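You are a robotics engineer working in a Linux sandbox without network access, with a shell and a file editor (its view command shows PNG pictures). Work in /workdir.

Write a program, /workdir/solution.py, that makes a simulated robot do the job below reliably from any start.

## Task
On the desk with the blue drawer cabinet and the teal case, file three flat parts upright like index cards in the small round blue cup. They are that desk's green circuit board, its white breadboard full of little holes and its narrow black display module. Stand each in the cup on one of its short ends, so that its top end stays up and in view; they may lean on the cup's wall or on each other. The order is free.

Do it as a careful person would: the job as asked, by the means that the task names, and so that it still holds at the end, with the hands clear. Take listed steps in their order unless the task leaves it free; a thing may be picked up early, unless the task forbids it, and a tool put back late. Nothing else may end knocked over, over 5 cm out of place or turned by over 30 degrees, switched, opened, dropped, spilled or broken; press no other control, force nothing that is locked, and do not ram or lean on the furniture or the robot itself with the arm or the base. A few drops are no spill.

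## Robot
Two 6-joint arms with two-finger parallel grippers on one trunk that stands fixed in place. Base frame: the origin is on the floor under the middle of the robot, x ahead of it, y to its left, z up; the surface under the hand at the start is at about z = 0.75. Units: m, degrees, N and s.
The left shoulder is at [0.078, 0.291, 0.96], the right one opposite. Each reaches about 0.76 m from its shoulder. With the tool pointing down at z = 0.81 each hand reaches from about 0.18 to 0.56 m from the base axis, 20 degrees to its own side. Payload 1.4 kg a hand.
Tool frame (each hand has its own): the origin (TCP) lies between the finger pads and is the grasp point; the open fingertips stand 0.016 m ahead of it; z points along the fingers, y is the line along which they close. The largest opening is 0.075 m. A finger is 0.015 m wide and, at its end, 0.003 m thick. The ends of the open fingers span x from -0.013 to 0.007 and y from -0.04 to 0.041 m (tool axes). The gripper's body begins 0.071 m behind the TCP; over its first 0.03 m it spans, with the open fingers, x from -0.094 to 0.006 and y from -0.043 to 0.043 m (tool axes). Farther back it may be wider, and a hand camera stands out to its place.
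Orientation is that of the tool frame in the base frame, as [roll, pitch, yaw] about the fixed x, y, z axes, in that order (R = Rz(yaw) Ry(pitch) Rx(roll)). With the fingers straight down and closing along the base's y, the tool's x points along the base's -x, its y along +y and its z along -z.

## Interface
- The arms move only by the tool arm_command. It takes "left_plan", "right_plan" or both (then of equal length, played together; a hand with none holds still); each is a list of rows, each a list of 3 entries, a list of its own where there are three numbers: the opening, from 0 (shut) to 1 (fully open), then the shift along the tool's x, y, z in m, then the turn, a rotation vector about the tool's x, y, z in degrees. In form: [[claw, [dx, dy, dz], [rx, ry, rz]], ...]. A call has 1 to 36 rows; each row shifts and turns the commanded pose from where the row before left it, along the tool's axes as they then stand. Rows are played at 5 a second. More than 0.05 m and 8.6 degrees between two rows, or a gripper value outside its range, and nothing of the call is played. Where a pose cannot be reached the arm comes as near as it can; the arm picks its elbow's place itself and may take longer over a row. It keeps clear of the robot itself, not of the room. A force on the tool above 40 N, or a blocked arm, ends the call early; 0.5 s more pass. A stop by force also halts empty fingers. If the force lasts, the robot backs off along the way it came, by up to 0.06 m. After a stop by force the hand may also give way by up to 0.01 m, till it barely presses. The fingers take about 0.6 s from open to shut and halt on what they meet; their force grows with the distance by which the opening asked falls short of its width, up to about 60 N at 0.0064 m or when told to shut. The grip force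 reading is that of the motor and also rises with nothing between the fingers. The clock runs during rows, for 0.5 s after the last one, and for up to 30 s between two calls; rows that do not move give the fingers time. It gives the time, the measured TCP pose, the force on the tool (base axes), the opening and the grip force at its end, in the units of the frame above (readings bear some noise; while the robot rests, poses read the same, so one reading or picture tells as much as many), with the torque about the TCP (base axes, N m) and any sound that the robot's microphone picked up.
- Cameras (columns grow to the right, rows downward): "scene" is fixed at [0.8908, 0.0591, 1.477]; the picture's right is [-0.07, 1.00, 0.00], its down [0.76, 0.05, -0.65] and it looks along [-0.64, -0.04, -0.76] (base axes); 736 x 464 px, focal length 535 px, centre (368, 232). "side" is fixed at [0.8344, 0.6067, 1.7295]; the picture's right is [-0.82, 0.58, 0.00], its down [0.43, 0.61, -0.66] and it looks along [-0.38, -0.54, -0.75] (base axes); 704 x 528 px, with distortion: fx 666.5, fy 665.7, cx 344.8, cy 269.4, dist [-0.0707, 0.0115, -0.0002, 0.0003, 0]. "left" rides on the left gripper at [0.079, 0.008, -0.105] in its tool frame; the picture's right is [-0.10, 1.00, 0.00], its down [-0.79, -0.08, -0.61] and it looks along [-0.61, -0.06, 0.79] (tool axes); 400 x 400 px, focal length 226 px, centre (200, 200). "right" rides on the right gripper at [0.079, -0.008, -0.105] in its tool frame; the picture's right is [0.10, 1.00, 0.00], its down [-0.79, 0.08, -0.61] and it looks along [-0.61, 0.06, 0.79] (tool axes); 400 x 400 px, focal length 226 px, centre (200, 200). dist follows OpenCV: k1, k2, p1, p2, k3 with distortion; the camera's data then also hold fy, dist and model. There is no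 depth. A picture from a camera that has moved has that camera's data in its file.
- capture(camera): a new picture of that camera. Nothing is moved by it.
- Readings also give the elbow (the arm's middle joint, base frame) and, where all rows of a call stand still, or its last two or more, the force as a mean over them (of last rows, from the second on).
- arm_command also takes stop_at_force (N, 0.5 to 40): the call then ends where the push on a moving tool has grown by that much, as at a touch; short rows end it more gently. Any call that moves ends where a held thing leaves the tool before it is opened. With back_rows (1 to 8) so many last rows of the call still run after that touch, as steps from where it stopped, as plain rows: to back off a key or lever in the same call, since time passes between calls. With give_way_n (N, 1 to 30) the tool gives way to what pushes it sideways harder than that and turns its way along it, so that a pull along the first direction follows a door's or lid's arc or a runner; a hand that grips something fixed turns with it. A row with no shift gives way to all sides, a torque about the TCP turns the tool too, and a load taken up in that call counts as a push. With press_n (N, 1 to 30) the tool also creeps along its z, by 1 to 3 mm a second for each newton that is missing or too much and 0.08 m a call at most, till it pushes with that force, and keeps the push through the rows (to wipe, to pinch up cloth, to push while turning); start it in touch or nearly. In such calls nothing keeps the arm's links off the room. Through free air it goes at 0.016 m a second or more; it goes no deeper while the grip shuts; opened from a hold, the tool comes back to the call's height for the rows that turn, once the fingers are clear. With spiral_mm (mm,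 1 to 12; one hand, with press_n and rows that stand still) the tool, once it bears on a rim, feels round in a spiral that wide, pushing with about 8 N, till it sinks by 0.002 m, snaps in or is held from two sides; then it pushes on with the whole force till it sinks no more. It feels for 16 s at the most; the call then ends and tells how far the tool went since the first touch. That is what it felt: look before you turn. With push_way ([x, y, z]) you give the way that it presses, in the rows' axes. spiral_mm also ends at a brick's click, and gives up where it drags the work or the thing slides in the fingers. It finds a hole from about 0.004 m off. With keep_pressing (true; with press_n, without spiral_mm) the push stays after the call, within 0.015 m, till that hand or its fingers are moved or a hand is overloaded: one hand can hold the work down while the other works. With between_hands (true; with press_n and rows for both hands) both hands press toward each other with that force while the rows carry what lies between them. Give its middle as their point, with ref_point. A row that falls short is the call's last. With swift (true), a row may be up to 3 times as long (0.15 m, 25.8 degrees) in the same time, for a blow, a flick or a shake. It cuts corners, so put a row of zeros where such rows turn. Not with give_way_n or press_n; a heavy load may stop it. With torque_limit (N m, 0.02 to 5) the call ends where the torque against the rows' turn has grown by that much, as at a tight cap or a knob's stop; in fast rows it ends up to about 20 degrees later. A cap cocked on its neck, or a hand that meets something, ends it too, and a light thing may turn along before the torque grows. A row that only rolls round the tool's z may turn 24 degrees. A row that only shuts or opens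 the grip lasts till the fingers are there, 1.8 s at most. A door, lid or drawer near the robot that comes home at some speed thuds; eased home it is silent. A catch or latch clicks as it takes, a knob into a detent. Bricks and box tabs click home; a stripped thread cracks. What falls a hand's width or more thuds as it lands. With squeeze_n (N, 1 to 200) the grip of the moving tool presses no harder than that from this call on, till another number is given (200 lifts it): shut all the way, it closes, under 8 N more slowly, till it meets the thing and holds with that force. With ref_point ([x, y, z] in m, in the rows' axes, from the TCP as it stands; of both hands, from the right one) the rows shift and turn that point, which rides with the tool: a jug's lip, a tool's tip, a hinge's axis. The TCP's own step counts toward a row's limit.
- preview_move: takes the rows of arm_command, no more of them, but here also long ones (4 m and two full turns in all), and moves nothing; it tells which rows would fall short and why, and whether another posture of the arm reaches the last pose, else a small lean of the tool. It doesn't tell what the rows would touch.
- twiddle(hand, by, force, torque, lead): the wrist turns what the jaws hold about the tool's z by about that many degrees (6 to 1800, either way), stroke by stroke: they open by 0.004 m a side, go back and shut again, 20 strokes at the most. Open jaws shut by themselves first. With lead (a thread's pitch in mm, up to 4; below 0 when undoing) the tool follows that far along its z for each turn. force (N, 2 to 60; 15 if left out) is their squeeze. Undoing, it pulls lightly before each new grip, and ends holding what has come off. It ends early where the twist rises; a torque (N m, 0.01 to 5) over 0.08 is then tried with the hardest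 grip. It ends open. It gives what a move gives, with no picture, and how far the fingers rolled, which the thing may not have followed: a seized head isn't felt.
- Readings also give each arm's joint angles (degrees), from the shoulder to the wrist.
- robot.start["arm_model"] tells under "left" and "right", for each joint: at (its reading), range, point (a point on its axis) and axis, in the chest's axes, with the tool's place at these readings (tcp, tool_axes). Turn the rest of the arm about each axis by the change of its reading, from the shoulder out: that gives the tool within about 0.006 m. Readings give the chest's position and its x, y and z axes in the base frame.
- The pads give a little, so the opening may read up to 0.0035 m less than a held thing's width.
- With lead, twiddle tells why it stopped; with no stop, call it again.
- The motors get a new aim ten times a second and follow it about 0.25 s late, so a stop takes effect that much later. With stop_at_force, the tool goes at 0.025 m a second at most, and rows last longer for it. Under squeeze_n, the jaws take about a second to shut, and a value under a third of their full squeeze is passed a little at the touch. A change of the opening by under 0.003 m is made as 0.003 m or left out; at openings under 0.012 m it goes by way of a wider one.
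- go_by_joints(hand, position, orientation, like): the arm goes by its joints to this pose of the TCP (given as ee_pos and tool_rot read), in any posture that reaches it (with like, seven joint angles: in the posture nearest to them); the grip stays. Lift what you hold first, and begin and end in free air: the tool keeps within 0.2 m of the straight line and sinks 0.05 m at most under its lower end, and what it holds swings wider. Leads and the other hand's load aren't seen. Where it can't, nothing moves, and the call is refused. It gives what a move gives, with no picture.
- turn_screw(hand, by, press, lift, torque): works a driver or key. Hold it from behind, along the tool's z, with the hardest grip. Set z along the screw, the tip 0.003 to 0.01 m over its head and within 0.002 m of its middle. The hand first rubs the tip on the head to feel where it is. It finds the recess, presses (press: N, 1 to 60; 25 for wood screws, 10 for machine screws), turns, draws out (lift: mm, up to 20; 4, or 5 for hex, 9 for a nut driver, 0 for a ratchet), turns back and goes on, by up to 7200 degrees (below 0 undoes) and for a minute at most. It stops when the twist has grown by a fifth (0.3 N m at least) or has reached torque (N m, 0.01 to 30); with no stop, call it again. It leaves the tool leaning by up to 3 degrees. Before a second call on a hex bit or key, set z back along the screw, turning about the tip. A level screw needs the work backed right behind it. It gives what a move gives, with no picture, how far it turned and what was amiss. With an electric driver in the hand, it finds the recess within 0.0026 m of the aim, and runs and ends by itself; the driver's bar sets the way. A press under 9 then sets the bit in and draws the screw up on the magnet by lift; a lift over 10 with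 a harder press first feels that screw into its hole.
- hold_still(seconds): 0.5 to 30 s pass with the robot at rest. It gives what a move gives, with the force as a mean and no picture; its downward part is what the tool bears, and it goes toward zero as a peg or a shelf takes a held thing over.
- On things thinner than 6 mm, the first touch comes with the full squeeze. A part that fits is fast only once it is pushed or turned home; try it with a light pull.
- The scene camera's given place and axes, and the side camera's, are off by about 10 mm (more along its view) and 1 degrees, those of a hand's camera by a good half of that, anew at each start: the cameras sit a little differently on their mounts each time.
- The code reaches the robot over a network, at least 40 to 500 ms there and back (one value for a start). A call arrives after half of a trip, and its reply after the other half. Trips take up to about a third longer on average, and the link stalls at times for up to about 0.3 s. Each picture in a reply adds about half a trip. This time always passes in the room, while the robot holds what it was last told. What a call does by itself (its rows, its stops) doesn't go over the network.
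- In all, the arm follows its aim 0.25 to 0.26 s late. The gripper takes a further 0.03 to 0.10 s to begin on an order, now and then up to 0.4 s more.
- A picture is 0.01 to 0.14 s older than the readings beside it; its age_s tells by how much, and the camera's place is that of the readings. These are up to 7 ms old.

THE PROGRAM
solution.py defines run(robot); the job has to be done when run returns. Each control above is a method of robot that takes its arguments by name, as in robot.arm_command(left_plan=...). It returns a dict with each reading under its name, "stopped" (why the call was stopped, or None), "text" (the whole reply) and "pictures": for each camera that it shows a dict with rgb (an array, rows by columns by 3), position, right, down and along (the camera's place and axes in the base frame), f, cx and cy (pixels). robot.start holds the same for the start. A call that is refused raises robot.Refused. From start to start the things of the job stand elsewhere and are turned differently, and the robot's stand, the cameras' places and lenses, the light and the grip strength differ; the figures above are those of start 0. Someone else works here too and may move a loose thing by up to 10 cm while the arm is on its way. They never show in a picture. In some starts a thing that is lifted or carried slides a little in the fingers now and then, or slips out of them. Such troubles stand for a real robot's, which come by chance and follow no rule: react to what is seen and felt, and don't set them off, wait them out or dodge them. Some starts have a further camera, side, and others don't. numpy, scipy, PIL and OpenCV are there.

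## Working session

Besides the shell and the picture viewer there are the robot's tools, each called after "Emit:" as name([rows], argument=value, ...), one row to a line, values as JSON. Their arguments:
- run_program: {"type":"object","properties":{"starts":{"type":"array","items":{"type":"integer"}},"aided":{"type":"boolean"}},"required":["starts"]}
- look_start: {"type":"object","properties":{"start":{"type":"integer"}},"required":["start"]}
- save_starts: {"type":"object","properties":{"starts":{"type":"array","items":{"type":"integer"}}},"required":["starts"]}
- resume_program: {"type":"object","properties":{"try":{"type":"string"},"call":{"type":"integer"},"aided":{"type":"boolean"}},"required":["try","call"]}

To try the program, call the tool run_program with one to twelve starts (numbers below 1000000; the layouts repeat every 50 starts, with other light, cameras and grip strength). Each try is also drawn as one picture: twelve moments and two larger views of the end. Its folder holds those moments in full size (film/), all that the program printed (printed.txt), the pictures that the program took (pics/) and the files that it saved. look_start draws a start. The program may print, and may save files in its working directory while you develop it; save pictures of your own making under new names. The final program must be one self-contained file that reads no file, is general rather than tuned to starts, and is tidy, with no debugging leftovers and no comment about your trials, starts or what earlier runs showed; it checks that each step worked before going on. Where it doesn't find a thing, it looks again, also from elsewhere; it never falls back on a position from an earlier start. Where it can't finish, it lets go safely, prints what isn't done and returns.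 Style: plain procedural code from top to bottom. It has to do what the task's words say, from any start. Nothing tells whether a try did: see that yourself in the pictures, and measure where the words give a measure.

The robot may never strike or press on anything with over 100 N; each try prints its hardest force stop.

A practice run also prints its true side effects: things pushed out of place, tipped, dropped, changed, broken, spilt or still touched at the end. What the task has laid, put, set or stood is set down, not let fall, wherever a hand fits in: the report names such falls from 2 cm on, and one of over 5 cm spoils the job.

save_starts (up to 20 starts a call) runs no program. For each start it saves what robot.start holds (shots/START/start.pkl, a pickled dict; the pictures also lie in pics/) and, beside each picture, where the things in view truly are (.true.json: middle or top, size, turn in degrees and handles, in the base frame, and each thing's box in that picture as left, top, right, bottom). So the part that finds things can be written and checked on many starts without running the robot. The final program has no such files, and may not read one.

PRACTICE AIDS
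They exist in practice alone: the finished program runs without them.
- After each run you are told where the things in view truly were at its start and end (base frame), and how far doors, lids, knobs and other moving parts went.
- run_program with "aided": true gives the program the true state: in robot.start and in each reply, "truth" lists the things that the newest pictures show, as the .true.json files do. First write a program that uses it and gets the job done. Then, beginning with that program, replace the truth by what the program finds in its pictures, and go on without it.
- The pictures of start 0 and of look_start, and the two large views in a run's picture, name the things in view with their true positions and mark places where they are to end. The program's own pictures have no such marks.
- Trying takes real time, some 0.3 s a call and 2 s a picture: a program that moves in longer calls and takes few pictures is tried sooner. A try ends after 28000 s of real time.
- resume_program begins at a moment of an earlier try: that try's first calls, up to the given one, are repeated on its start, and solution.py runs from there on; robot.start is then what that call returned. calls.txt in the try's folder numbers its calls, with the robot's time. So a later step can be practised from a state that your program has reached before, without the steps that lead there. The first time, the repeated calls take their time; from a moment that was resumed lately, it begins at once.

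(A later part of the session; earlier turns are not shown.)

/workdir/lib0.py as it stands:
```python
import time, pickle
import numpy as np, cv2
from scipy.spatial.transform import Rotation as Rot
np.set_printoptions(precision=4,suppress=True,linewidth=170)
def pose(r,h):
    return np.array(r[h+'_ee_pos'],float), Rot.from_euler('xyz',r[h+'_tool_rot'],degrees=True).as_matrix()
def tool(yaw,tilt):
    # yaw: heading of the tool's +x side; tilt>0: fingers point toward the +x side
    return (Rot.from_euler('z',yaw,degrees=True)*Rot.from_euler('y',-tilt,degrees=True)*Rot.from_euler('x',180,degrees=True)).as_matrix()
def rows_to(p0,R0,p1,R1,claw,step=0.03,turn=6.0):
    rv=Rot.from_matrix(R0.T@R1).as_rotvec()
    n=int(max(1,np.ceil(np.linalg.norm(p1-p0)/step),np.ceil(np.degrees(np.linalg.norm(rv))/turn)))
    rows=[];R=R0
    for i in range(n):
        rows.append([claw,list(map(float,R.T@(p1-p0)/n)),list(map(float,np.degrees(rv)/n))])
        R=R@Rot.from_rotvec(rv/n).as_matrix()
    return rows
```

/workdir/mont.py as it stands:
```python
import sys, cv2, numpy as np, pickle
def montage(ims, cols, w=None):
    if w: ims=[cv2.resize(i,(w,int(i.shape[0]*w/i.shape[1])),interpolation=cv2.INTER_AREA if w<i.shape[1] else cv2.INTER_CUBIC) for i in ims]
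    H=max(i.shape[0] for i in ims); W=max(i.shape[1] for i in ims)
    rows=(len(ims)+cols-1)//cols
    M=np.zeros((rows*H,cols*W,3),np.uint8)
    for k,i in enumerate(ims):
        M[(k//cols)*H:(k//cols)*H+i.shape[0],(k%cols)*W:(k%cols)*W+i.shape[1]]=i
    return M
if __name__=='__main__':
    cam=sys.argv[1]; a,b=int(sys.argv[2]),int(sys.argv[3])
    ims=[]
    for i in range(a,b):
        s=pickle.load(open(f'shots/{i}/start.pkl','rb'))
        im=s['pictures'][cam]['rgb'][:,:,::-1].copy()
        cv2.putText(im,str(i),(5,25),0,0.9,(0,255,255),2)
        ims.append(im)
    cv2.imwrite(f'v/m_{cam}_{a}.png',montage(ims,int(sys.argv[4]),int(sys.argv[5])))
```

Emit:
run_program(starts=[0], aided=true)

```text
start 0: the program ran to its end; ended at 10 s after 18 calls; force stops 0; side effects: none; picture: runs/003_start0/film.png
truly, at the start (base frame, m): breadboard middle [0.348, -0.161, 0.754], turned -42.0 degrees; spare cup top [0.55, 0.162, 0.754], turned -6.0 degrees; controller board middle [0.475, 0.031, 0.755], turned 172.0 degrees; display module middle [0.576, 0.048, 0.755], turned -173.0 degrees; controller board middle [0.46, -0.334, 0.755], turned 170.0 degrees; quadcopter propeller middle [0.525, 0.375, 1.052], turned to 0.0 degrees (shut 0.0, open 360.0); screwdriver middle [0.406, -0.417, 0.761], turned 164.0 degrees; robot wheel middle [0.645, -0.081, 0.762], turned -156.0 degrees; sorting cup middle [0.55, 0.162, 0.78], turned -6.0 degrees; servo middle [0.398, -0.492, 0.764], turned 176.0 degrees; wire reel middle [0.469, -0.515, 0.768], turned 166.0 degrees; stepper motor middle [0.636, 0.195, 0.779], turned -169.0 degrees; robot wheel middle [0.739, -0.081, 0.762], turned 173.0 degrees; drone motor middle [0.676, 0.09, 0.767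], turned -172.0 degrees
truly, at the end (base frame, m): breadboard middle [0.348, -0.161, 0.754], turned -42.0 degrees; spare cup top [0.55, 0.162, 0.754], turned -6.0 degrees; controller board middle [0.475, 0.031, 0.755], turned 172.0 degrees; display module middle [0.576, 0.048, 0.755], turned -173.0 degrees; robot wheel middle [0.645, -0.081, 0.762], turned -156.0 degrees; controller board middle [0.46, -0.334, 0.755], turned 170.0 degrees; sorting cup middle [0.55, 0.162, 0.78], turned -6.0 degrees; robot wheel middle [0.739, -0.081, 0.762], turned 173.0 degrees; quadcopter propeller middle [0.525, 0.375, 1.052], turned to 0.0 degrees (shut 0.0, open 360.0); drone motor middle [0.676, 0.09, 0.767], turned -172.0 degrees; screwdriver middle [0.406, -0.417, 0.761], turned 164.0 degrees; drone motor middle [0.731, 0.091, 0.767], turned 176.0 degrees; stepper motor middle [0.636, 0.195, 0.779], turned -169.0 degrees; propeller middle [0.821, -0.002, 0.753], turned -175.0 degrees; servo middle [0.398, -0.492, 0.764], turned 176.0 degrees; wire reel middle [0.469, -0.515, 0.768], turned 166.0 degrees
truly, parts that move: quadcopter propeller turns from 0 (shut) to 360 (open) degrees: 0 at the start, 0 to 0 on the way, 0 at the end
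ght_elbow: [0.1439, -0.245, 1.211]
right joints allow a turn about the tool's z of: [90.0, -150.0]
chest position: [-0.0001, -0.0001, 0.9601]
chest axes: [[1.0, 0.0, 0.0], [0.0, 1.0, 0.0], [0.0, 0.0, 1.0]] [] 13.019493579864502
[{'name': 'breadboard', 'centre': [0.348, -0.161, 0.754], 'size': [0.084, 0.055, 0.009], 'yaw': -42.0, 'tilt': 0, 'foot_top_z': [0.75, 0.759]}, {'name': 'spare cup', 'top': [0.55, 0.162, 0.754], 'size': [0.049, 0.049], 'yaw': -6.0}, {'name': 'controller board', 'centre': [0.475, 0.031, 0.755], 'size': [0.07, 0.046, 0.01], 'yaw': 172.0, 'tilt': 0, 'foot_top_z': [0.75, 0.76]}, {'name': 'display module', 'centre': [0.576, 0.048, 0.755], 'size': [0.08, 0.036, 0.01], 'yaw': -173.0, 'tilt': 0, 'foot_top_z': [0.75, 0.76]}, {'name': 'robot wheel', 'centre': [0.645, -0.081, 0.762], 'size': [0.065, 0.065, 0.025], 'yaw': -156.0, 'tilt': 0, 'foot_top_z': [0.75, 0.775]}, {'name': 'controller board', 'centre': [0.46, -0.334, 0.755], 'size': [0.07, 0.046, 0.01], 'yaw': 170.0, 'tilt': 0, 'foot_top_z': [0.75, 0.76]}, {'name': 'sorting cup', 'centre': [0.55, 0.162, 0.78], 'size': [0.08, 0.078, 0.06], 'yaw': -6.0, 'tilt': 0, 'foot_top_z': [0.75, 0.81]}, {'name': 'robot wheel', 'centre': [0.739, -0.081, 0.762], 'size': [0.065, 0.065, 0.025], 'yaw': 173.0, 'tilt': 0, 'foot_top_z': [0.75, 0.775]}, {'name': 'quadcopter propeller', 'centre': [0.525, 0.375, 1.052], 'moves': 'turns', 'axis': [0.0, 0.0, 1.0], 'pivot': [0.525, 0.375, 1.05], 'now': 0.0, 'shut_open': [0.0, 360.0]}, {'name': 'drone motor', 'centre': [0.676, 0.09, 0.767], 'size': [0.028, 0.028, 0.035], 'yaw': -172.0, 'tilt': 0, 'foot_top_z': [0.75, 0.785]}, {'name': 'screwdriver', 'centre': [0.406, -0.417, 0.761], 'size': [0.173, 0.021, 0.025], 'yaw': 164.0, 'tilt': 30, 'foot_top_z': [0.745, 0.777]}, {'name': 'drone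 motor', 'centre': [0.731, 0.091, 0.767], 'size': [0.028, 0.028, 0.035], 'yaw': 176.0, 'tilt': 0, 'foot_top_z': [0.75, 0.785]}, {'name': 'stepper motor', 'centre': [0.636, 0.195, 0.779], 'size': [0.042, 0.042, 0.059], 'yaw': -169.0, 'tilt': 0, 'foot_top_z': [0.75, 0.809]}, {'name': 'propeller', 'centre': [0.821, -0.002, 0.753], 'size': [0.124, 0.014, 0.007], 'yaw': -175.0, 'tilt': 0, 'foot_top_z': [0.75, 0.757]}, {'name': 'servo', 'centre': [0.398, -0.492, 0.764], 'size': [0.026, 0.012, 0.028], 'yaw': 176.0, 'tilt': 0, 'foot_top_z': [0.75, 0.778]}, {'name': 'wire reel', 'centre': [0.469, -0.515, 0.768], 'size': [0.06, 0.06, 0.036], 'yaw': 166.0, 'tilt': 0, 'foot_top_z': [0.75, 0.786]}]
```

```bash
cd /workdir; ls runs/003_start0 runs/003_start0/pics runs/003_start0/film; head -c 6000 runs/003_start0/printed.txt | grep -v '^left_\|^chest'; cat runs/003_start0/calls.txt | cut -c1-150
```

```text
runs/003_start0:
calls.txt
film
film.png
pics
printed.txt
solution.py

runs/003_start0/film:
00_0s.png
01_0s.png
02_5s.png
03_5s.png
04_5s.png
05_7s.png
06_7s.png
07_10s.png
08_10s.png
09_10s.png
10_10s.png
11_10s.png

runs/003_start0/pics:
000_left.json
000_left.png
000_right.json
000_right.png
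000_scene.json
000_scene.png
000_side.json
000_side.png
007_right.json
007_right.png
010_scene.json
010_scene.png
011_side.json
011_side.png
012_left.json
012_left.png
013_right.json
013_right.png
016_scene.json
016_scene.png
017_side.json
017_side.png
018_left.json
018_left.png
019_right.json
019_right.png
['Refused', 'start']
t: 1.0
right_ee_pos: [0.361, -0.1574, 0.9054]
right_tool_rot: [179.6, 0.4, -180.0]
right_wrist_force: [0.0, -0.3, 1.9]
right_torque: [0.02, 0.02, -0.01]
right_grip_width: 0.075
right_grip_force: 0.0
right_joint angles: [22.4, 23.4, 0.0, 93.2, 62.8, 89.8, 22.3]
right_elbow: [0.175, -0.2519, 1.202]
right joints allow a turn about the tool's z of: [100.0, -150.0]
2.0 [0.3609, -0.1575, 0.9054] [179.6, 0.4, -180.0] [] 2.1212587356567383
3.0 [0.3609, -0.1575, 0.9053] [179.6, 0.4, -180.0] [] 3.116752862930298
4.0 [0.3608, -0.1575, 0.9052] [179.6, 0.4, -180.0] [] 4.130229234695435
t: 5.0
right_ee_pos: [0.3608, -0.1576, 0.9052]
right_tool_rot: [179.6, 0.4, -180.0]
right_wrist_force: [-0.7, 0.6, 1.9]
right_mean force: [-0.35, 0.65, 1.58]
right_torque: [0.0, 0.02, -0.03]
right_grip_width: 0.075
right_grip_force: 0.1
right_joint angles: [22.3, 23.4, 0.0, 93.3, 62.8, 89.8, 22.3]
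right_elbow: [0.176, -0.2521, 1.2023]
taken ['right'] ['stopped', 'text', 'taken', 'truth', 'pictures'] 5.875086069107056
{'stopped': None, 'text': 'right hand would fall short: row 1 (row 1: joint 4 at its end (1 is at the shoulder); short by 0.165 m and 0.0 degrees; no clear posture reaches the last pose from here)', 'right hand would fall short': 'row 1 (row 1: joint 4 at its end (1 is at the shoulder); short by 0.165 m and 0.0 degrees; no clear posture reaches the last pose from here)', 'truth': [{'name': 'breadboard', 'centre': [0.348, -0.161, 0.754], 'size': [0.084, 0.055, 0.009], 'yaw': -42.0, 'tilt': 0, 'foot_top_z': [0.75, 0.759]}, {'name': 'spare cup', 'top': [0.55, 0.162, 0.754], 'size': [0.049, 0.049], 'yaw': -6.0}, {'name': 'controller board', 'centre': [0.475, 0.031, 0.755], 'size': [0.07, 0.046, 0.01], 'yaw': 172.0, 'tilt': 0, 'foot_top_z': [0.75, 0.76]}, {'name': 'display module', 'centre': [0.576, 0.048, 0.755], 'size': [0.08, 0.036, 0.01], 'yaw': -173.0, 'tilt': 0, 'foot_top_z': [0.75, 0.76]}, {'name': 'controller board', 'centre': [0.46, -0.334, 0.755], 'size': [0.07, 0.046, 0.01], 'yaw': 170.0, 'tilt': 0, 'foot_top_z': [0.75, 0.76]}, {'name': 'quadcopter propeller', 'centre': [0.525, 0.375, 1.052], 'moves': 'turns', 'axis': [0.0, 0.0, 1.0], 'pivot': [0.525, 0.375, 1.05], 'now': 0.0, 'shut_open': [0.0, 360.0]}, {'name': 'screwdriver', 'centre': [0.406, -0.417, 0.761], 'size': [0.173, 0.021, 0.025], 'yaw': 164.0, 'tilt': 30, 'foot_top_z': [0.745, 0.777]}, {'name': 'robot wheel', 'centre': [0.645, -0.081, 0.762], 'size': [0.065, 0.065, 0.025], 'yaw': -156.0, 'tilt': 0, 'foot_top_z': [0.75, 0.775]}, {'name': 'sorting cup', 'centre': [0.55, 0.162, 0.78], 'size': [0.08, 0.078, 0.06], 'yaw': -6.0, 'tilt': 0, 'foot_top_z': [0.75, 0.81]}, {'name': 'servo', 'centre':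 [0.398, -0.492, 0.764], 'size': [0.026, 0.012, 0.028], 'yaw': 176.0, 'tilt': 0, 'foot_top_z': [0.75, 0.778]}, {'name': 'wire reel', 'centre': [0.469, -0.515, 0.768], 'size': [0.06, 0.06, 0.036], 'yaw': 166.0, 'tilt': 0, 'foot_top_z': [0.75, 0.786]}, {'name': 'robot wheel', 'centre': [0.739, -0.081, 0.762], 'size': [0.065, 0.065, 0.025], 'yaw': 173.0, 'tilt': 0, 'foot_top_z': [0.75, 0.775]}, {'name': 'stepper motor', 'centre': [0.636, 0.195, 0.779], 'size': [0.042, 0.042, 0.059], 'yaw': -169.0, 'tilt': 0, 'foot_top_z': [0.75, 0.809]}, {'name': 'drone motor', 'centre': [0.676, 0.09, 0.767], 'size': [0.028, 0.028, 0.035], 'yaw': -172.0, 'tilt': 0, 'foot_top_z': [0.75, 0.785]}], 'pictures': {}} 6.104030132293701
t: 6.5
right_ee_pos: [0.4514, -0.0989, 0.8848]
right_tool_rot: [178.7, -29.6, 91.1]
right_wrist_force: [-2.4, -0.3, 1.3]
right_torque: [-0.03, -0.03, 0.07]
right_grip_width: 0.075
right_grip_force: 0.1
right_joint angles: [11.7, 31.7, 0.0, 96.4, 44.5, 61.2, 102.9]
right_elbow: [0.2151, -0.2681, 1.185]
t: 8.4
right_ee_pos: [0.4512, -0.1002, 0.8775]
right_tool_rot: [179.9, 44.7, 179.6]
right_wrist_force: [4.2, 2.7, -1.8]
right_torque: [0.1, -0.02, -0.05]
right_grip_width: 0.075
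right_grip_force: 0.0
right_joint angles: [33.2, 17.8, 0.0, 116.4, 6.3, 112.8, 25.2]
right_elbow: [0.1439, -0.245, 1.211]
1 1.0 s arm_command
2 2.0 s arm_command
3 3.0 s arm_command
4 4.0 s arm_command
5 5.0 s hold_still
6 5.1 s capture
7 5.3 s preview_move
8 6.5 s go_by_joints
9 6.6 s capture
10 6.8 s capture
11 6.9 s capture
12 7.0 s capture
13 8.4 s go_by_joints
14 9.8 s arm_command
15 9.8 s capture
16 10.0 s capture
17 10.1 s capture
18 10.2 s capture
```

View /workdir/runs/003_start0/film.png

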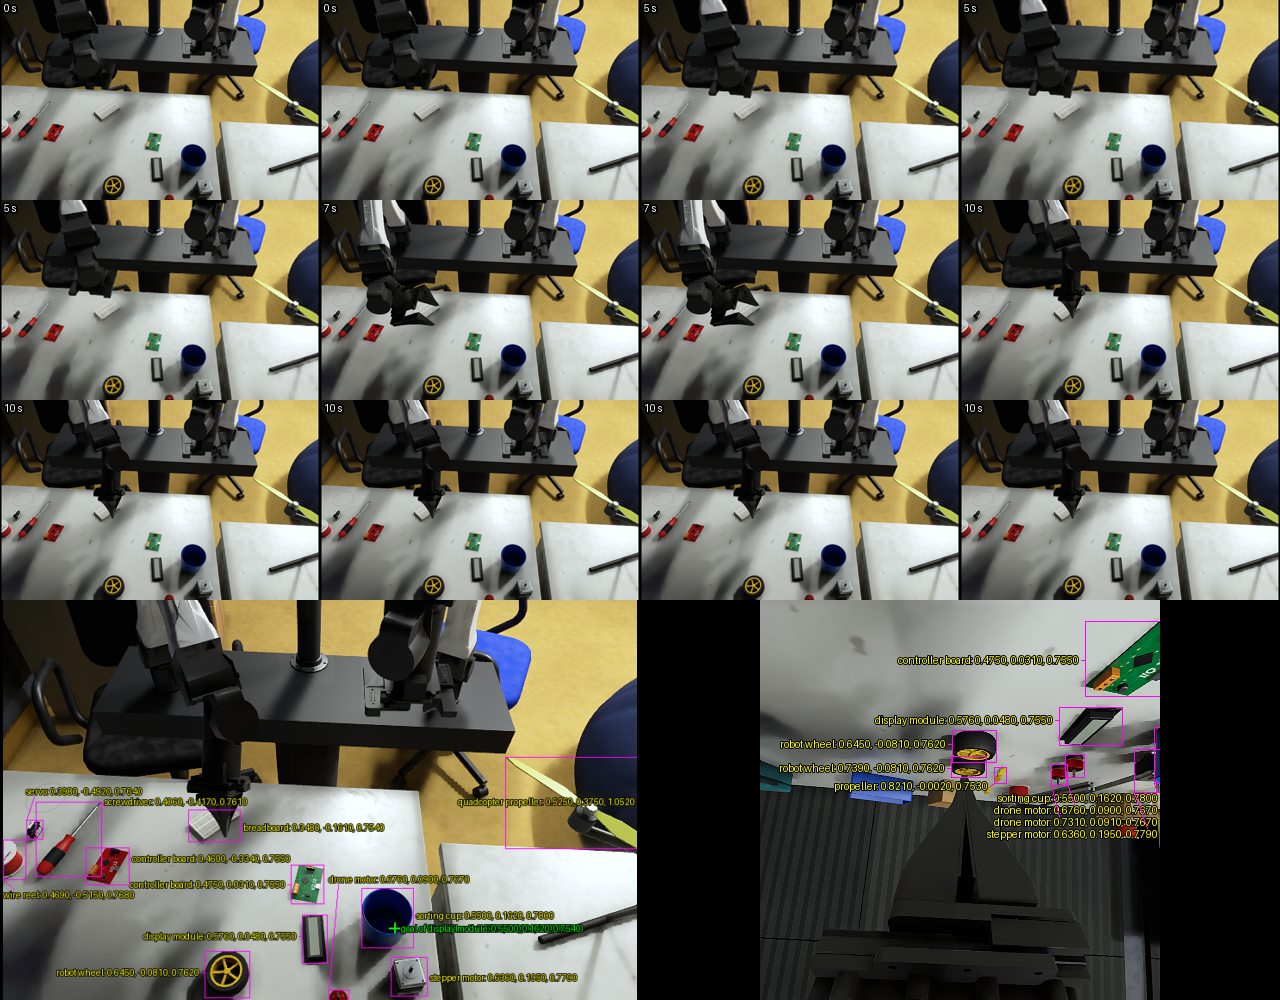

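```bash
cd /workdir; python3 -c "
import cv2,numpy as np
from mont import montage
d='runs/003_start0/pics/'
def g(f,box,k):
    im=cv2.imread(d+f)[box[1]:box[3],box[0]:box[2]]
    im=(255*(im/255.)**0.55).astype(np.uint8)
    return cv2.resize(im,None,fx=k,fy=k,interpolation=cv2.INTER_CUBIC)
cv2.imwrite('v/a.png',montage([g('010_scene.png',(40,80,280,320),2.5),g('011_side.png',(120,60,360,300),2.5),g('013_right.png',(0,0,400,400),1.5),g('016_scene.png',(110,60,350,300),2.5),g('017_side.png',(200,30,440,270),2.5),g('018_left.png',(0,0,400,400),1.5)],3))
"
```

```text
(no output)
```

View /workdir/v/a.png

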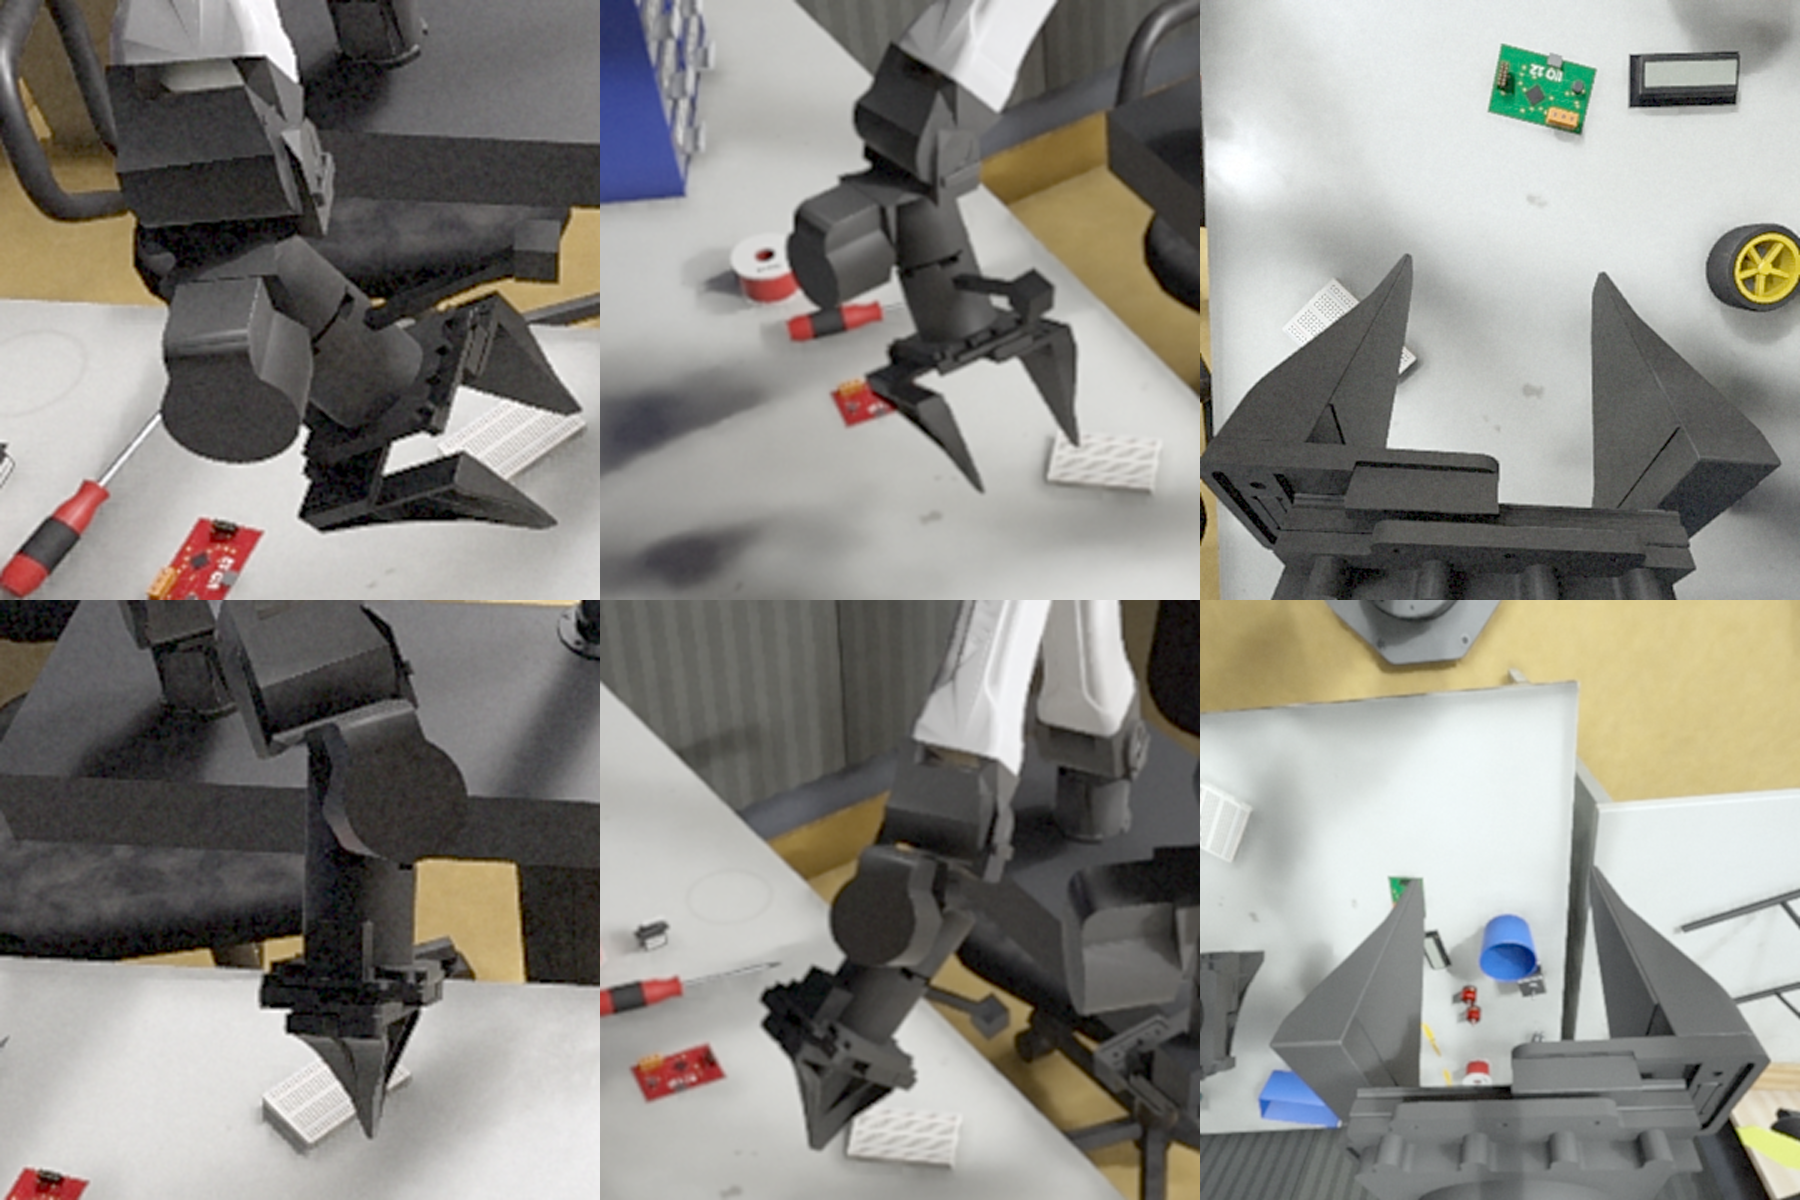

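```bash
cd /workdir; cat >> lib0.py <<'E'
SIDE={'left':1.0,'right':-1.0}
R_DOWN=np.diag([-1.,1.,-1.])
QLO=np.array([-148,-88,16,-88,-88,-118.]);QHI=np.array([148,118,175,88,88,118.])
def rot(axis,deg): return Rot.from_euler(axis,deg,degrees=True).as_matrix()
def ik(h,p,R):
    w=p-0.1663*R[:,2]-0.044*R[:,0]-np.array([0.06,0.3*SIDE[h],0.96])
    yaw=np.degrees(np.arctan2(w[1],w[0]))
    pitch,a,b=Rot.from_matrix(rot('z',-yaw)@R@R_DOWN).as_euler('YXZ',degrees=True)
    r=np.hypot(w[0],w[1])-0.02+0.074*np.sin(np.radians(pitch)); z=w[2]+0.074*np.cos(np.radians(pitch))
    c=(r*r+z*z-0.264**2-0.2522**2)/(2*0.264*0.2522)
    if abs(c)>1: return None
    bend=np.arccos(c)
    q2=np.degrees(np.arctan2(r,z)-np.arctan2(0.2522*np.sin(bend),0.264+0.2522*c))
    q3=np.degrees(bend)+13.76
    return np.array([yaw,q2,q3,180+pitch-q2-q3,a,b])
def fk(h,q):
    yaw,q2,q3,q4,a,b=q
    pitch=q2+q3+q4-180; s=np.radians([q2,q2+q3-13.76,pitch])
    L=np.array([0.264,0.2522,-0.074])
    w=np.array([0.02+L@np.sin(s),0,L@np.cos(s)])
    Z=rot('z',yaw); R=Z@Rot.from_euler('YXZ',[pitch,a,b],degrees=True).as_matrix()@R_DOWN
    return Z@w+np.array([0.06,0.3*SIDE[h],0.96])+0.1663*R[:,2]+0.044*R[:,0],R
def margin(h,p,R):
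    q=ik(h,p,R)
    return -99 if q is None else float(min((q-QLO).min(),(QHI-q).min()))
E
cat > t1.py <<'E'
from lib0 import *
s=pickle.load(open('shots/0/start.pkl','rb'))
for h in SIDE:
    p,R=pose(s,h); q=ik(h,p,R); print(q,s[h+'_joint angles'],fk(h,q)[0]-p)
print('grasp: tilt range per (tip radius, heading of the +x side from radial)')
phis=list(range(180,40,-15))
print('     ',*['%9d'%f for f in phis])
for r in np.arange(0.2,0.72,0.03):
    out=[]
    for phi in phis:
        ok=[]
        for a in range(-45,41,5):
            R=tool(phi,a); p=np.array([0.06+r,-0.3,0.75])-0.016*R[:,2]
            if margin('right',p,R)>3 and margin('right',p+[0,0,0.04],R)>3: ok.append(a)
        out.append('%4d:%-4d'%(min(ok),max(ok)) if ok else '    .    ')
    print('%.2f '%r,*out)
print('place')
for r in np.arange(0.2,0.76,0.04):
    out=[]
    for phi in phis:
        ok=[]
        for a in range(-70,-29,5):
            R=tool(phi,a); p=np.array([0.06+r,-0.3,0.82])-0.016*R[:,2]
            if margin('right',p,R)>3 and margin('right',p+[0,0,0.07],R)>3: ok.append(a)
        out.append('%4d:%-4d'%(min(ok),max(ok)) if ok else '    .    ')
    print('%.2f '%r,*out)
E
python3 t1.py
```

```text
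[-26.7586   8.6041  86.7891  84.4279   0.313   26.5586] [26.7, 8.5, 0.0, 86.9, 84.3, 90.3, 26.5] [ 0. -0.  0.]
[ 22.4938  22.8407  84.8535  72.1541   0.3701 -22.2943] [22.5, 22.8, 0.0, 84.9, 72.1, 89.6, 22.3] [ 0.  0. -0.]
grasp: tilt range per (tip radius, heading of the +x side from radial)
            180       165       150       135       120       105        90        75        60        45
0.20   -25:40    -30:40    -30:40    -45:40    -45:40    -45:40    -35:40    -20:40     -5:40     15:40  
0.23   -35:40    -35:40    -40:40    -45:40    -45:40    -45:40    -35:40    -20:40     -5:40     15:40  
0.26   -40:40    -40:40    -45:40    -45:40    -45:40    -45:40    -40:40    -25:40     -5:40     20:40  
0.29   -45:35    -45:35    -45:35    -45:40    -45:40    -45:40    -40:40    -25:40      0:40     30:40  
0.32   -45:30    -45:30    -45:30    -45:35    -45:40    -45:40    -45:40    -25:40      0:40     35:40  
0.35   -45:25    -45:25    -45:25    -45:30    -45:40    -45:40    -45:40    -25:40      0:40       .    
0.38   -45:20    -45:20    -45:20    -45:25    -45:35    -45:40    -45:40    -25:40      0:40       .    
0.41   -45:10    -45:15    -45:15    -45:20    -45:25    -45:40    -45:40    -30:40      0:40       .    
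0.44   -45:5     -45:5     -45:10    -45:15    -45:20    -45:35    -45:40    -30:40      0:40       .    
0.47   -45:0     -45:0     -45:0     -45:5     -45:10    -45:20    -45:40    -30:40      5:40       .    
0.50   -45:-5    -45:-5    -45:-5    -45:-5    -45:0     -45:10    -45:35    -20:40      5:40       .    
0.53   -45:-15   -45:-15   -45:-15   -45:-15   -45:-15   -45:-15      .       -5:40      5:40       .    
0.56   -45:-20   -45:-20   -45:-20   -45:-20   -45:-25      .         .         .       10:40       .    
0.59   -45:-25   -45:-25   -45:-30   -45:-30   -45:-40      .         .         .       25:40       .    
0.62   -45:-30   -45:-35   -45:-35   -45:-40      .         .         .         .         .         .    
0.65   -45:-40   -45:-40   -45:-45      .         .         .         .         .         .         .    
0.68   -45:-45      .         .         .         .         .         .         .         .         .    
0.71      .         .         .         .         .         .         .         .         .         .    
place
0.20   -35:-30   -40:-30   -45:-30   -70:-30   -60:-30   -45:-30   -35:-30      .         .         .    
0.24   -45:-30   -45:-30   -55:-30   -70:-30   -65:-30   -55:-30   -40:-30      .         .         .    
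0.28   -50:-30   -50:-30   -60:-30   -70:-30   -70:-30   -55:-30   -40:-30      .         .         .    
0.32   -60:-30   -60:-30   -70:-30   -70:-30   -70:-30   -60:-30   -45:-30      .         .         .    
0.36   -70:-30   -70:-30   -70:-30   -70:-30   -70:-30   -65:-30   -45:-30      .         .         .    
0.40   -70:-30   -70:-30   -70:-30   -70:-30   -70:-30   -70:-30   -50:-30      .         .         .    
0.44   -70:-30   -70:-30   -70:-30   -70:-30   -70:-30   -70:-30   -45:-30      .         .         .    
0.48   -70:-30   -70:-30   -70:-30   -70:-30   -70:-30   -70:-30      .         .         .         .    
0.52   -70:-30   -70:-30   -70:-30   -70:-30   -70:-30   -70:-35      .         .         .         .    
0.56   -70:-30   -70:-30   -70:-30   -70:-30   -70:-40      .         .         .         .         .    
0.60   -70:-35   -70:-35   -70:-35   -70:-45   -70:-60      .         .         .         .         .    
0.64   -70:-40   -70:-45   -70:-45   -70:-55      .         .         .         .         .         .    
0.68   -70:-50   -70:-50   -70:-55   -70:-70      .         .         .         .         .         .    
0.72   -70:-60   -70:-65   -70:-70      .         .         .         .         .         .         .    
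0.76      .         .         .         .         .         .         .         .         .         .    
```

```bash
cd /workdir; cat >> lib0.py <<'E'
class S: pass
def init(robot):
    S.robot=robot; S.r=dict(robot.start); S.cmd={h:pose(robot.start,h) for h in SIDE}; S.claw={h:1.0 for h in SIDE}; S.log=[]
def play(h,poses,claw=None,hold=0,**kw):
    if claw is not None: S.claw[h]=claw
    p,R=S.cmd[h]; rows=[]
    for p1,R1 in poses:
        rows.append([S.claw[h],list(map(float,R.T@(p1-p))),list(map(float,Rot.from_matrix(R.T@R1).as_rotvec(degrees=True)))]); p,R=p1,R1
    rows+=[[S.claw[h],[0,0,0],[0,0,0]]]*hold
    for i in range(0,len(rows),36):
        r=S.robot.arm_command(**{h+'_plan':rows[i:i+36]},**kw); S.r.update(r)
        if r['stopped']: print('STOPPED',r['stopped'])
    S.cmd[h]=(p,R)
    return r
def line(h,p1,R1=None,step=0.03,turn=6.0):
    p0,R0=S.cmd[h]
    if R1 is None: R1=R0
    rv=Rot.from_matrix(R0.T@R1).as_rotvec()
    n=int(max(1,np.ceil(np.linalg.norm(p1-p0)/step),np.ceil(np.degrees(np.linalg.norm(rv))/turn)))
    return [(p0+(p1-p0)*i/n,R0@Rot.from_rotvec(rv*i/n).as_matrix()) for i in range(1,n+1)]
def jline(h,p1,R1):
    q0=ik(h,*S.cmd[h]);q1=ik(h,p1,R1)
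    n=int(np.ceil(max(np.abs(q1-q0).max()/4,np.abs(q1-q0)[:3].max()/2.5,1)))
    return [fk(h,q0+(q1-q0)*i/n) for i in range(1,n+1)]
def err(h,p,R):
    pm,Rm=pose(S.r,h); return p-pm,Rot.from_matrix(R@Rm.T).as_rotvec(degrees=True)
def settle(h,p,R,n=3):
    for k in range(n):
        e,w=err(h,p,R)
        if np.abs(e).max()<0.001 and np.abs(w).max()<0.5: break
        pc,Rc=S.cmd[h]
        play(h,line(h,pc+e,Rot.from_rotvec(w,degrees=True).as_matrix()@Rc),hold=1)
        print('   settle',e*1000,w,'->',*[x for x in (err(h,p,R)[0]*1000,err(h,p,R)[1])])
def show(tag,h):
    r=S.r; pc,Rc=S.cmd[h]; e,w=err(h,pc,Rc)
    print(tag,r['t'],r[h+'_ee_pos'],r[h+'_tool_rot'],'lag',(e*1000).round(1),w.round(1),'F',r[h+'_wrist_force'],r[h+'_torque'],'w',r[h+'_grip_width'],r[h+'_grip_force'],[l for l in r['text'].split('\n') if 'sound' in l or 'heard' in l])
def snap(cam,tag=''):
    r=S.robot.capture(camera=cam); S.r['truth']=r.get('truth')
    pic=r['pictures'][cam]
    S.log.append(dict(tag=tag,cam=cam,pic=pic,truth=r.get('truth'),r={k:v for k,v in S.r.items() if k not in('pictures','truth','text','arm_model')}))
    return pic
NAMES={'bb':'breadboard','cb':'controller board','dm':'display module','cup':'sorting cup'}
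def truth(k):
    c=[t for t in S.r['truth'] if t['name']==NAMES[k] and not(k=='cb' and t['centre'][1]<-0.3)]
    return c[0] if c else None
def dump(): pickle.dump(S.log,open('log.pkl','wb'))
E
cat lib0.py > solution.py; cat >> solution.py <<'E'
def run(robot):
    init(robot); h='right'
    T={k:truth(k) for k in NAMES}
    play('left',jline('left',np.array([0.2,0.42,0.98]),tool(220,0)))
    for k in ['bb','dm','cb']:
        t=T[k]; c=np.array(t['centre']); L,W,_=t['size']
        best=None
        for yaw in (t['yaw'],t['yaw']+180):
            R=tool(yaw,30); d=np.array([np.cos(np.radians(yaw)),np.sin(np.radians(yaw)),0])
            tip=c-d*(L/2-0.010); tip[2]=0.75
            p=tip-R@np.array([-0.003,0,0.016]); m=margin(h,p,R)
            if best is None or m>best[0]: best=(m,p,R,d)
        m,p,R,d=best; print(k,'margin',m,'goal',p)
        play(h,jline(h,p+[0,0,0.10],R),claw=1.0); show('hover',h); snap(h,k+' hover')
        play(h,line(h,p+[0,0,0.03],R)); settle(h,p+[0,0,0.03],R); show('low',h); snap(h,k+' low')
        for i in range(7):
            play(h,line(h,S.cmd[h][0]-[0,0,0.008],step=0.004),hold=2); show(' down',h)
        snap(h,k+' down')
        play(h,[],claw=0.0,hold=6); show('shut',h); snap(h,k+' shut'); print(truth(k))
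        play(h,line(h,S.cmd[h][0]+[0,0,0.07],step=0.01),hold=1); show('up',h); snap(h,k+' up'); snap('scene',k+' up'); print(truth(k))
        p0,R0=S.cmd[h]
        play(h,jline(h,np.array([0.40,-0.10,0.90]),tool(210,-50))); show('turned',h); snap(h,k+' turned'); snap('side',k+' turned');print(truth(k))
        play(h,jline(h,p0,R0)); 
        play(h,line(h,S.cmd[h][0]-[0,0,0.055],step=0.01),hold=1); show('back',h)
        play(h,[],claw=1.0,hold=4)
        play(h,line(h,S.cmd[h][0]+[0,0,0.1])); snap('scene'); print(truth(k))
    dump()
E

```

```text
(no output)
```

Emit:
run_program(starts=[8], aided=true)

```text
start 8: the program ran to its end; ended at 147 s after 85 calls; force stops 0; side effects: none; picture: runs/004_start8/film.png
truly, at the start (base frame, m): breadboard middle [0.326, -0.12, 0.754], turned -7.0 degrees; spare cup top [0.276, 0.171, 0.754], turned 85.0 degrees; controller board middle [0.273, 0.054, 0.755], turned -35.0 degrees; display module middle [0.4, 0.002, 0.755], turned -23.0 degrees; sorting cup middle [0.276, 0.171, 0.78], turned 85.0 degrees; robot wheel middle [0.506, -0.081, 0.762], turned -156.0 degrees; stepper motor middle [0.497, 0.195, 0.779], turned -169.0 degrees; controller board middle [0.41, -0.334, 0.755], turned 170.0 degrees; drone motor middle [0.538, 0.09, 0.767], turned -172.0 degrees; quadcopter propeller middle [0.475, 0.375, 1.052], turned to 0.0 degrees (shut 0.0, open 360.0); robot wheel middle [0.6, -0.081, 0.762], turned 173.0 degrees; drone motor middle [0.593, 0.091, 0.767], turned 176.0 degrees; screwdriver middle [0.356, -0.417, 0.761], turned 164.0 degrees; servo middle [0.348, -0.492, 0.764], turned 176.0 degrees; propeller middle [0.682, -0.002, 0.753], turned -175.0 degrees; wire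 reel middle [0.419, -0.515, 0.768], turned 166.0 degrees
truly, at the end (base frame, m): breadboard middle [0.334, -0.086, 0.754], turned -3.0 degrees; spare cup top [0.276, 0.171, 0.754], turned 85.0 degrees; controller board middle [0.275, 0.052, 0.755], turned -35.0 degrees; display module middle [0.395, -0.028, 0.755], turned -28.0 degrees; sorting cup middle [0.276, 0.171, 0.78], turned 85.0 degrees; robot wheel middle [0.517, -0.082, 0.762], turned -161.0 degrees; drone motor middle [0.538, 0.09, 0.767], turned -172.0 degrees; stepper motor middle [0.497, 0.195, 0.779], turned -169.0 degrees; quadcopter propeller middle [0.475, 0.375, 1.052], turned to -58.2 degrees (shut 0.0, open 360.0); drone motor middle [0.593, 0.091, 0.767], turned 176.0 degrees; robot wheel middle [0.6, -0.081, 0.762], turned 173.0 degrees; controller board middle [0.41, -0.334, 0.755], turned 170.0 degrees; propeller middle [0.682, -0.002, 0.753], turned -175.0 degrees; quadcopter middle [0.57, 0.58, 0.898], turned -160.0 degrees
truly, parts that move: quadcopter propeller turns from 0 (shut) to 360 (open) degrees: 0 at the start, -58.2 to 0 on the way, -58.2 at the end
.4763  0.1491] -> [1.3038 0.2622 1.3564] [-0.0166 -0.4764 -0.2509]
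low 113.1 [0.2966, 0.0363, 0.794] [-179.7, -30.4, 145.1] lag [ 5.  -1.  -1.9] [ 0.9  3.6 -1.1] F [-1.2, -0.8, -0.7] [0.0, 0.01, -0.01] w 0.0748 0.0 []
 down 115.0 [0.2986, 0.038, 0.7928] [179.4, -30.2, 145.5] lag [ 3.  -2.7 -8.7] [ 0.4  4.2 -1. ] F [-0.9, -1.4, 0.9] [-0.02, 0.04, -0.05] w 0.0748 0.0 []
 down 116.7 [0.2985, 0.0372, 0.7846] [179.7, -30.3, 145.4] lag [ 3.1 -1.9 -8.5] [ 0.6  3.9 -1.1] F [-2.6, -1.3, 1.1] [-0.06, 0.05, -0.03] w 0.0748 0.1 []
 down 118.4 [0.2983, 0.0369, 0.7758] [179.8, -30.3, 145.4] lag [ 3.3 -1.6 -7.7] [ 0.6  3.9 -1.1] F [-3.3, -1.5, 1.1] [-0.07, 0.04, -0.03] w 0.0748 0.1 []
 down 120.1 [0.2986, 0.0363, 0.7696] [179.9, -30.5, 145.4] lag [ 3.  -1.  -9.5] [ 0.6  3.7 -1.2] F [-4.1, -3.1, 3.1] [0.01, -0.04, -0.04] w 0.0748 0.0 []
 down 121.8 [0.2989, 0.0362, 0.7686] [179.5, -31.0, 145.9] lag [  2.7  -0.9 -16.5] [ 0.   3.5 -1.5] F [-4.6, -2.3, 4.8] [-0.05, -0.13, -0.03] w 0.0745 0.0 []
 down 123.4 [0.2982, 0.0373, 0.7678] [179.3, -32.4, 145.9] lag [  3.4  -2.  -23.7] [-0.9  2.4 -1.3] F [-5.3, -4.5, 6.4] [0.08, -0.15, -0.01] w 0.0745 0.0 []
 down 125.1 [0.2979, 0.0373, 0.767] [179.5, -33.4, 145.5] lag [  3.7  -2.  -30.9] [-1.4  1.5 -1. ] F [-3.2, -4.7, 9.5] [0.11, -0.21, -0.07] w 0.0743 0.1 []
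shut 127.7 [0.3041, 0.0449, 0.766] [176.9, -32.9, 146.4] lag [ -2.5  -9.6 -29.9] [-2.9  3.1 -0.5] F [-3.5, -2.8, 8.7] [-0.2, -0.25, 0.02] w 0.0456 60.1 []
{'name': 'controller board', 'centre': [0.281, 0.058, 0.755], 'size': [0.07, 0.046, 0.01], 'yaw': -34.0, 'tilt': 0, 'foot_top_z': [0.75, 0.76]}
up 130.2 [0.2938, 0.0367, 0.8055] [-179.9, -31.2, 145.1] lag [ 7.8 -1.4  0.6] [ 0.3  3.  -1. ] F [1.6, 0.6, -2.2] [0.08, -0.02, 0.01] w 0.0454 58.7 []
{'name': 'controller board', 'centre': [0.27, 0.05, 0.791], 'size': [0.07, 0.046, 0.01], 'yaw': -34.0, 'tilt': 3, 'foot_top_z': [0.784, 0.798]}
turned 136.0 [0.3897, -0.0953, 0.909] [-177.0, 51.9, -146.3] lag [10.3 -4.7 -9. ] [ 0.6  2.6 -1.4] F [2.1, 3.4, 0.0] [0.01, 0.09, -0.02] w 0.0454 58.0 []
{'name': 'controller board', 'centre': [0.396, -0.097, 0.86], 'size': [0.07, 0.046, 0.01], 'yaw': 60.0, 'tilt': 84, 'foot_top_z': [0.824, 0.897]}
back 143.9 [0.2992, 0.0384, 0.7677] [179.0, -31.2, 145.5] lag [  2.4  -3.1 -16.6] [-0.4  3.5 -0.8] F [-4.4, -3.5, 4.9] [-0.04, -0.03, -0.02] w 0.0451 57.8 []
{'name': 'controller board', 'centre': [0.275, 0.052, 0.755], 'size': [0.07, 0.046, 0.01], 'yaw': -35.0, 'tilt': 0, 'foot_top_z': [0.75, 0.76]}
```

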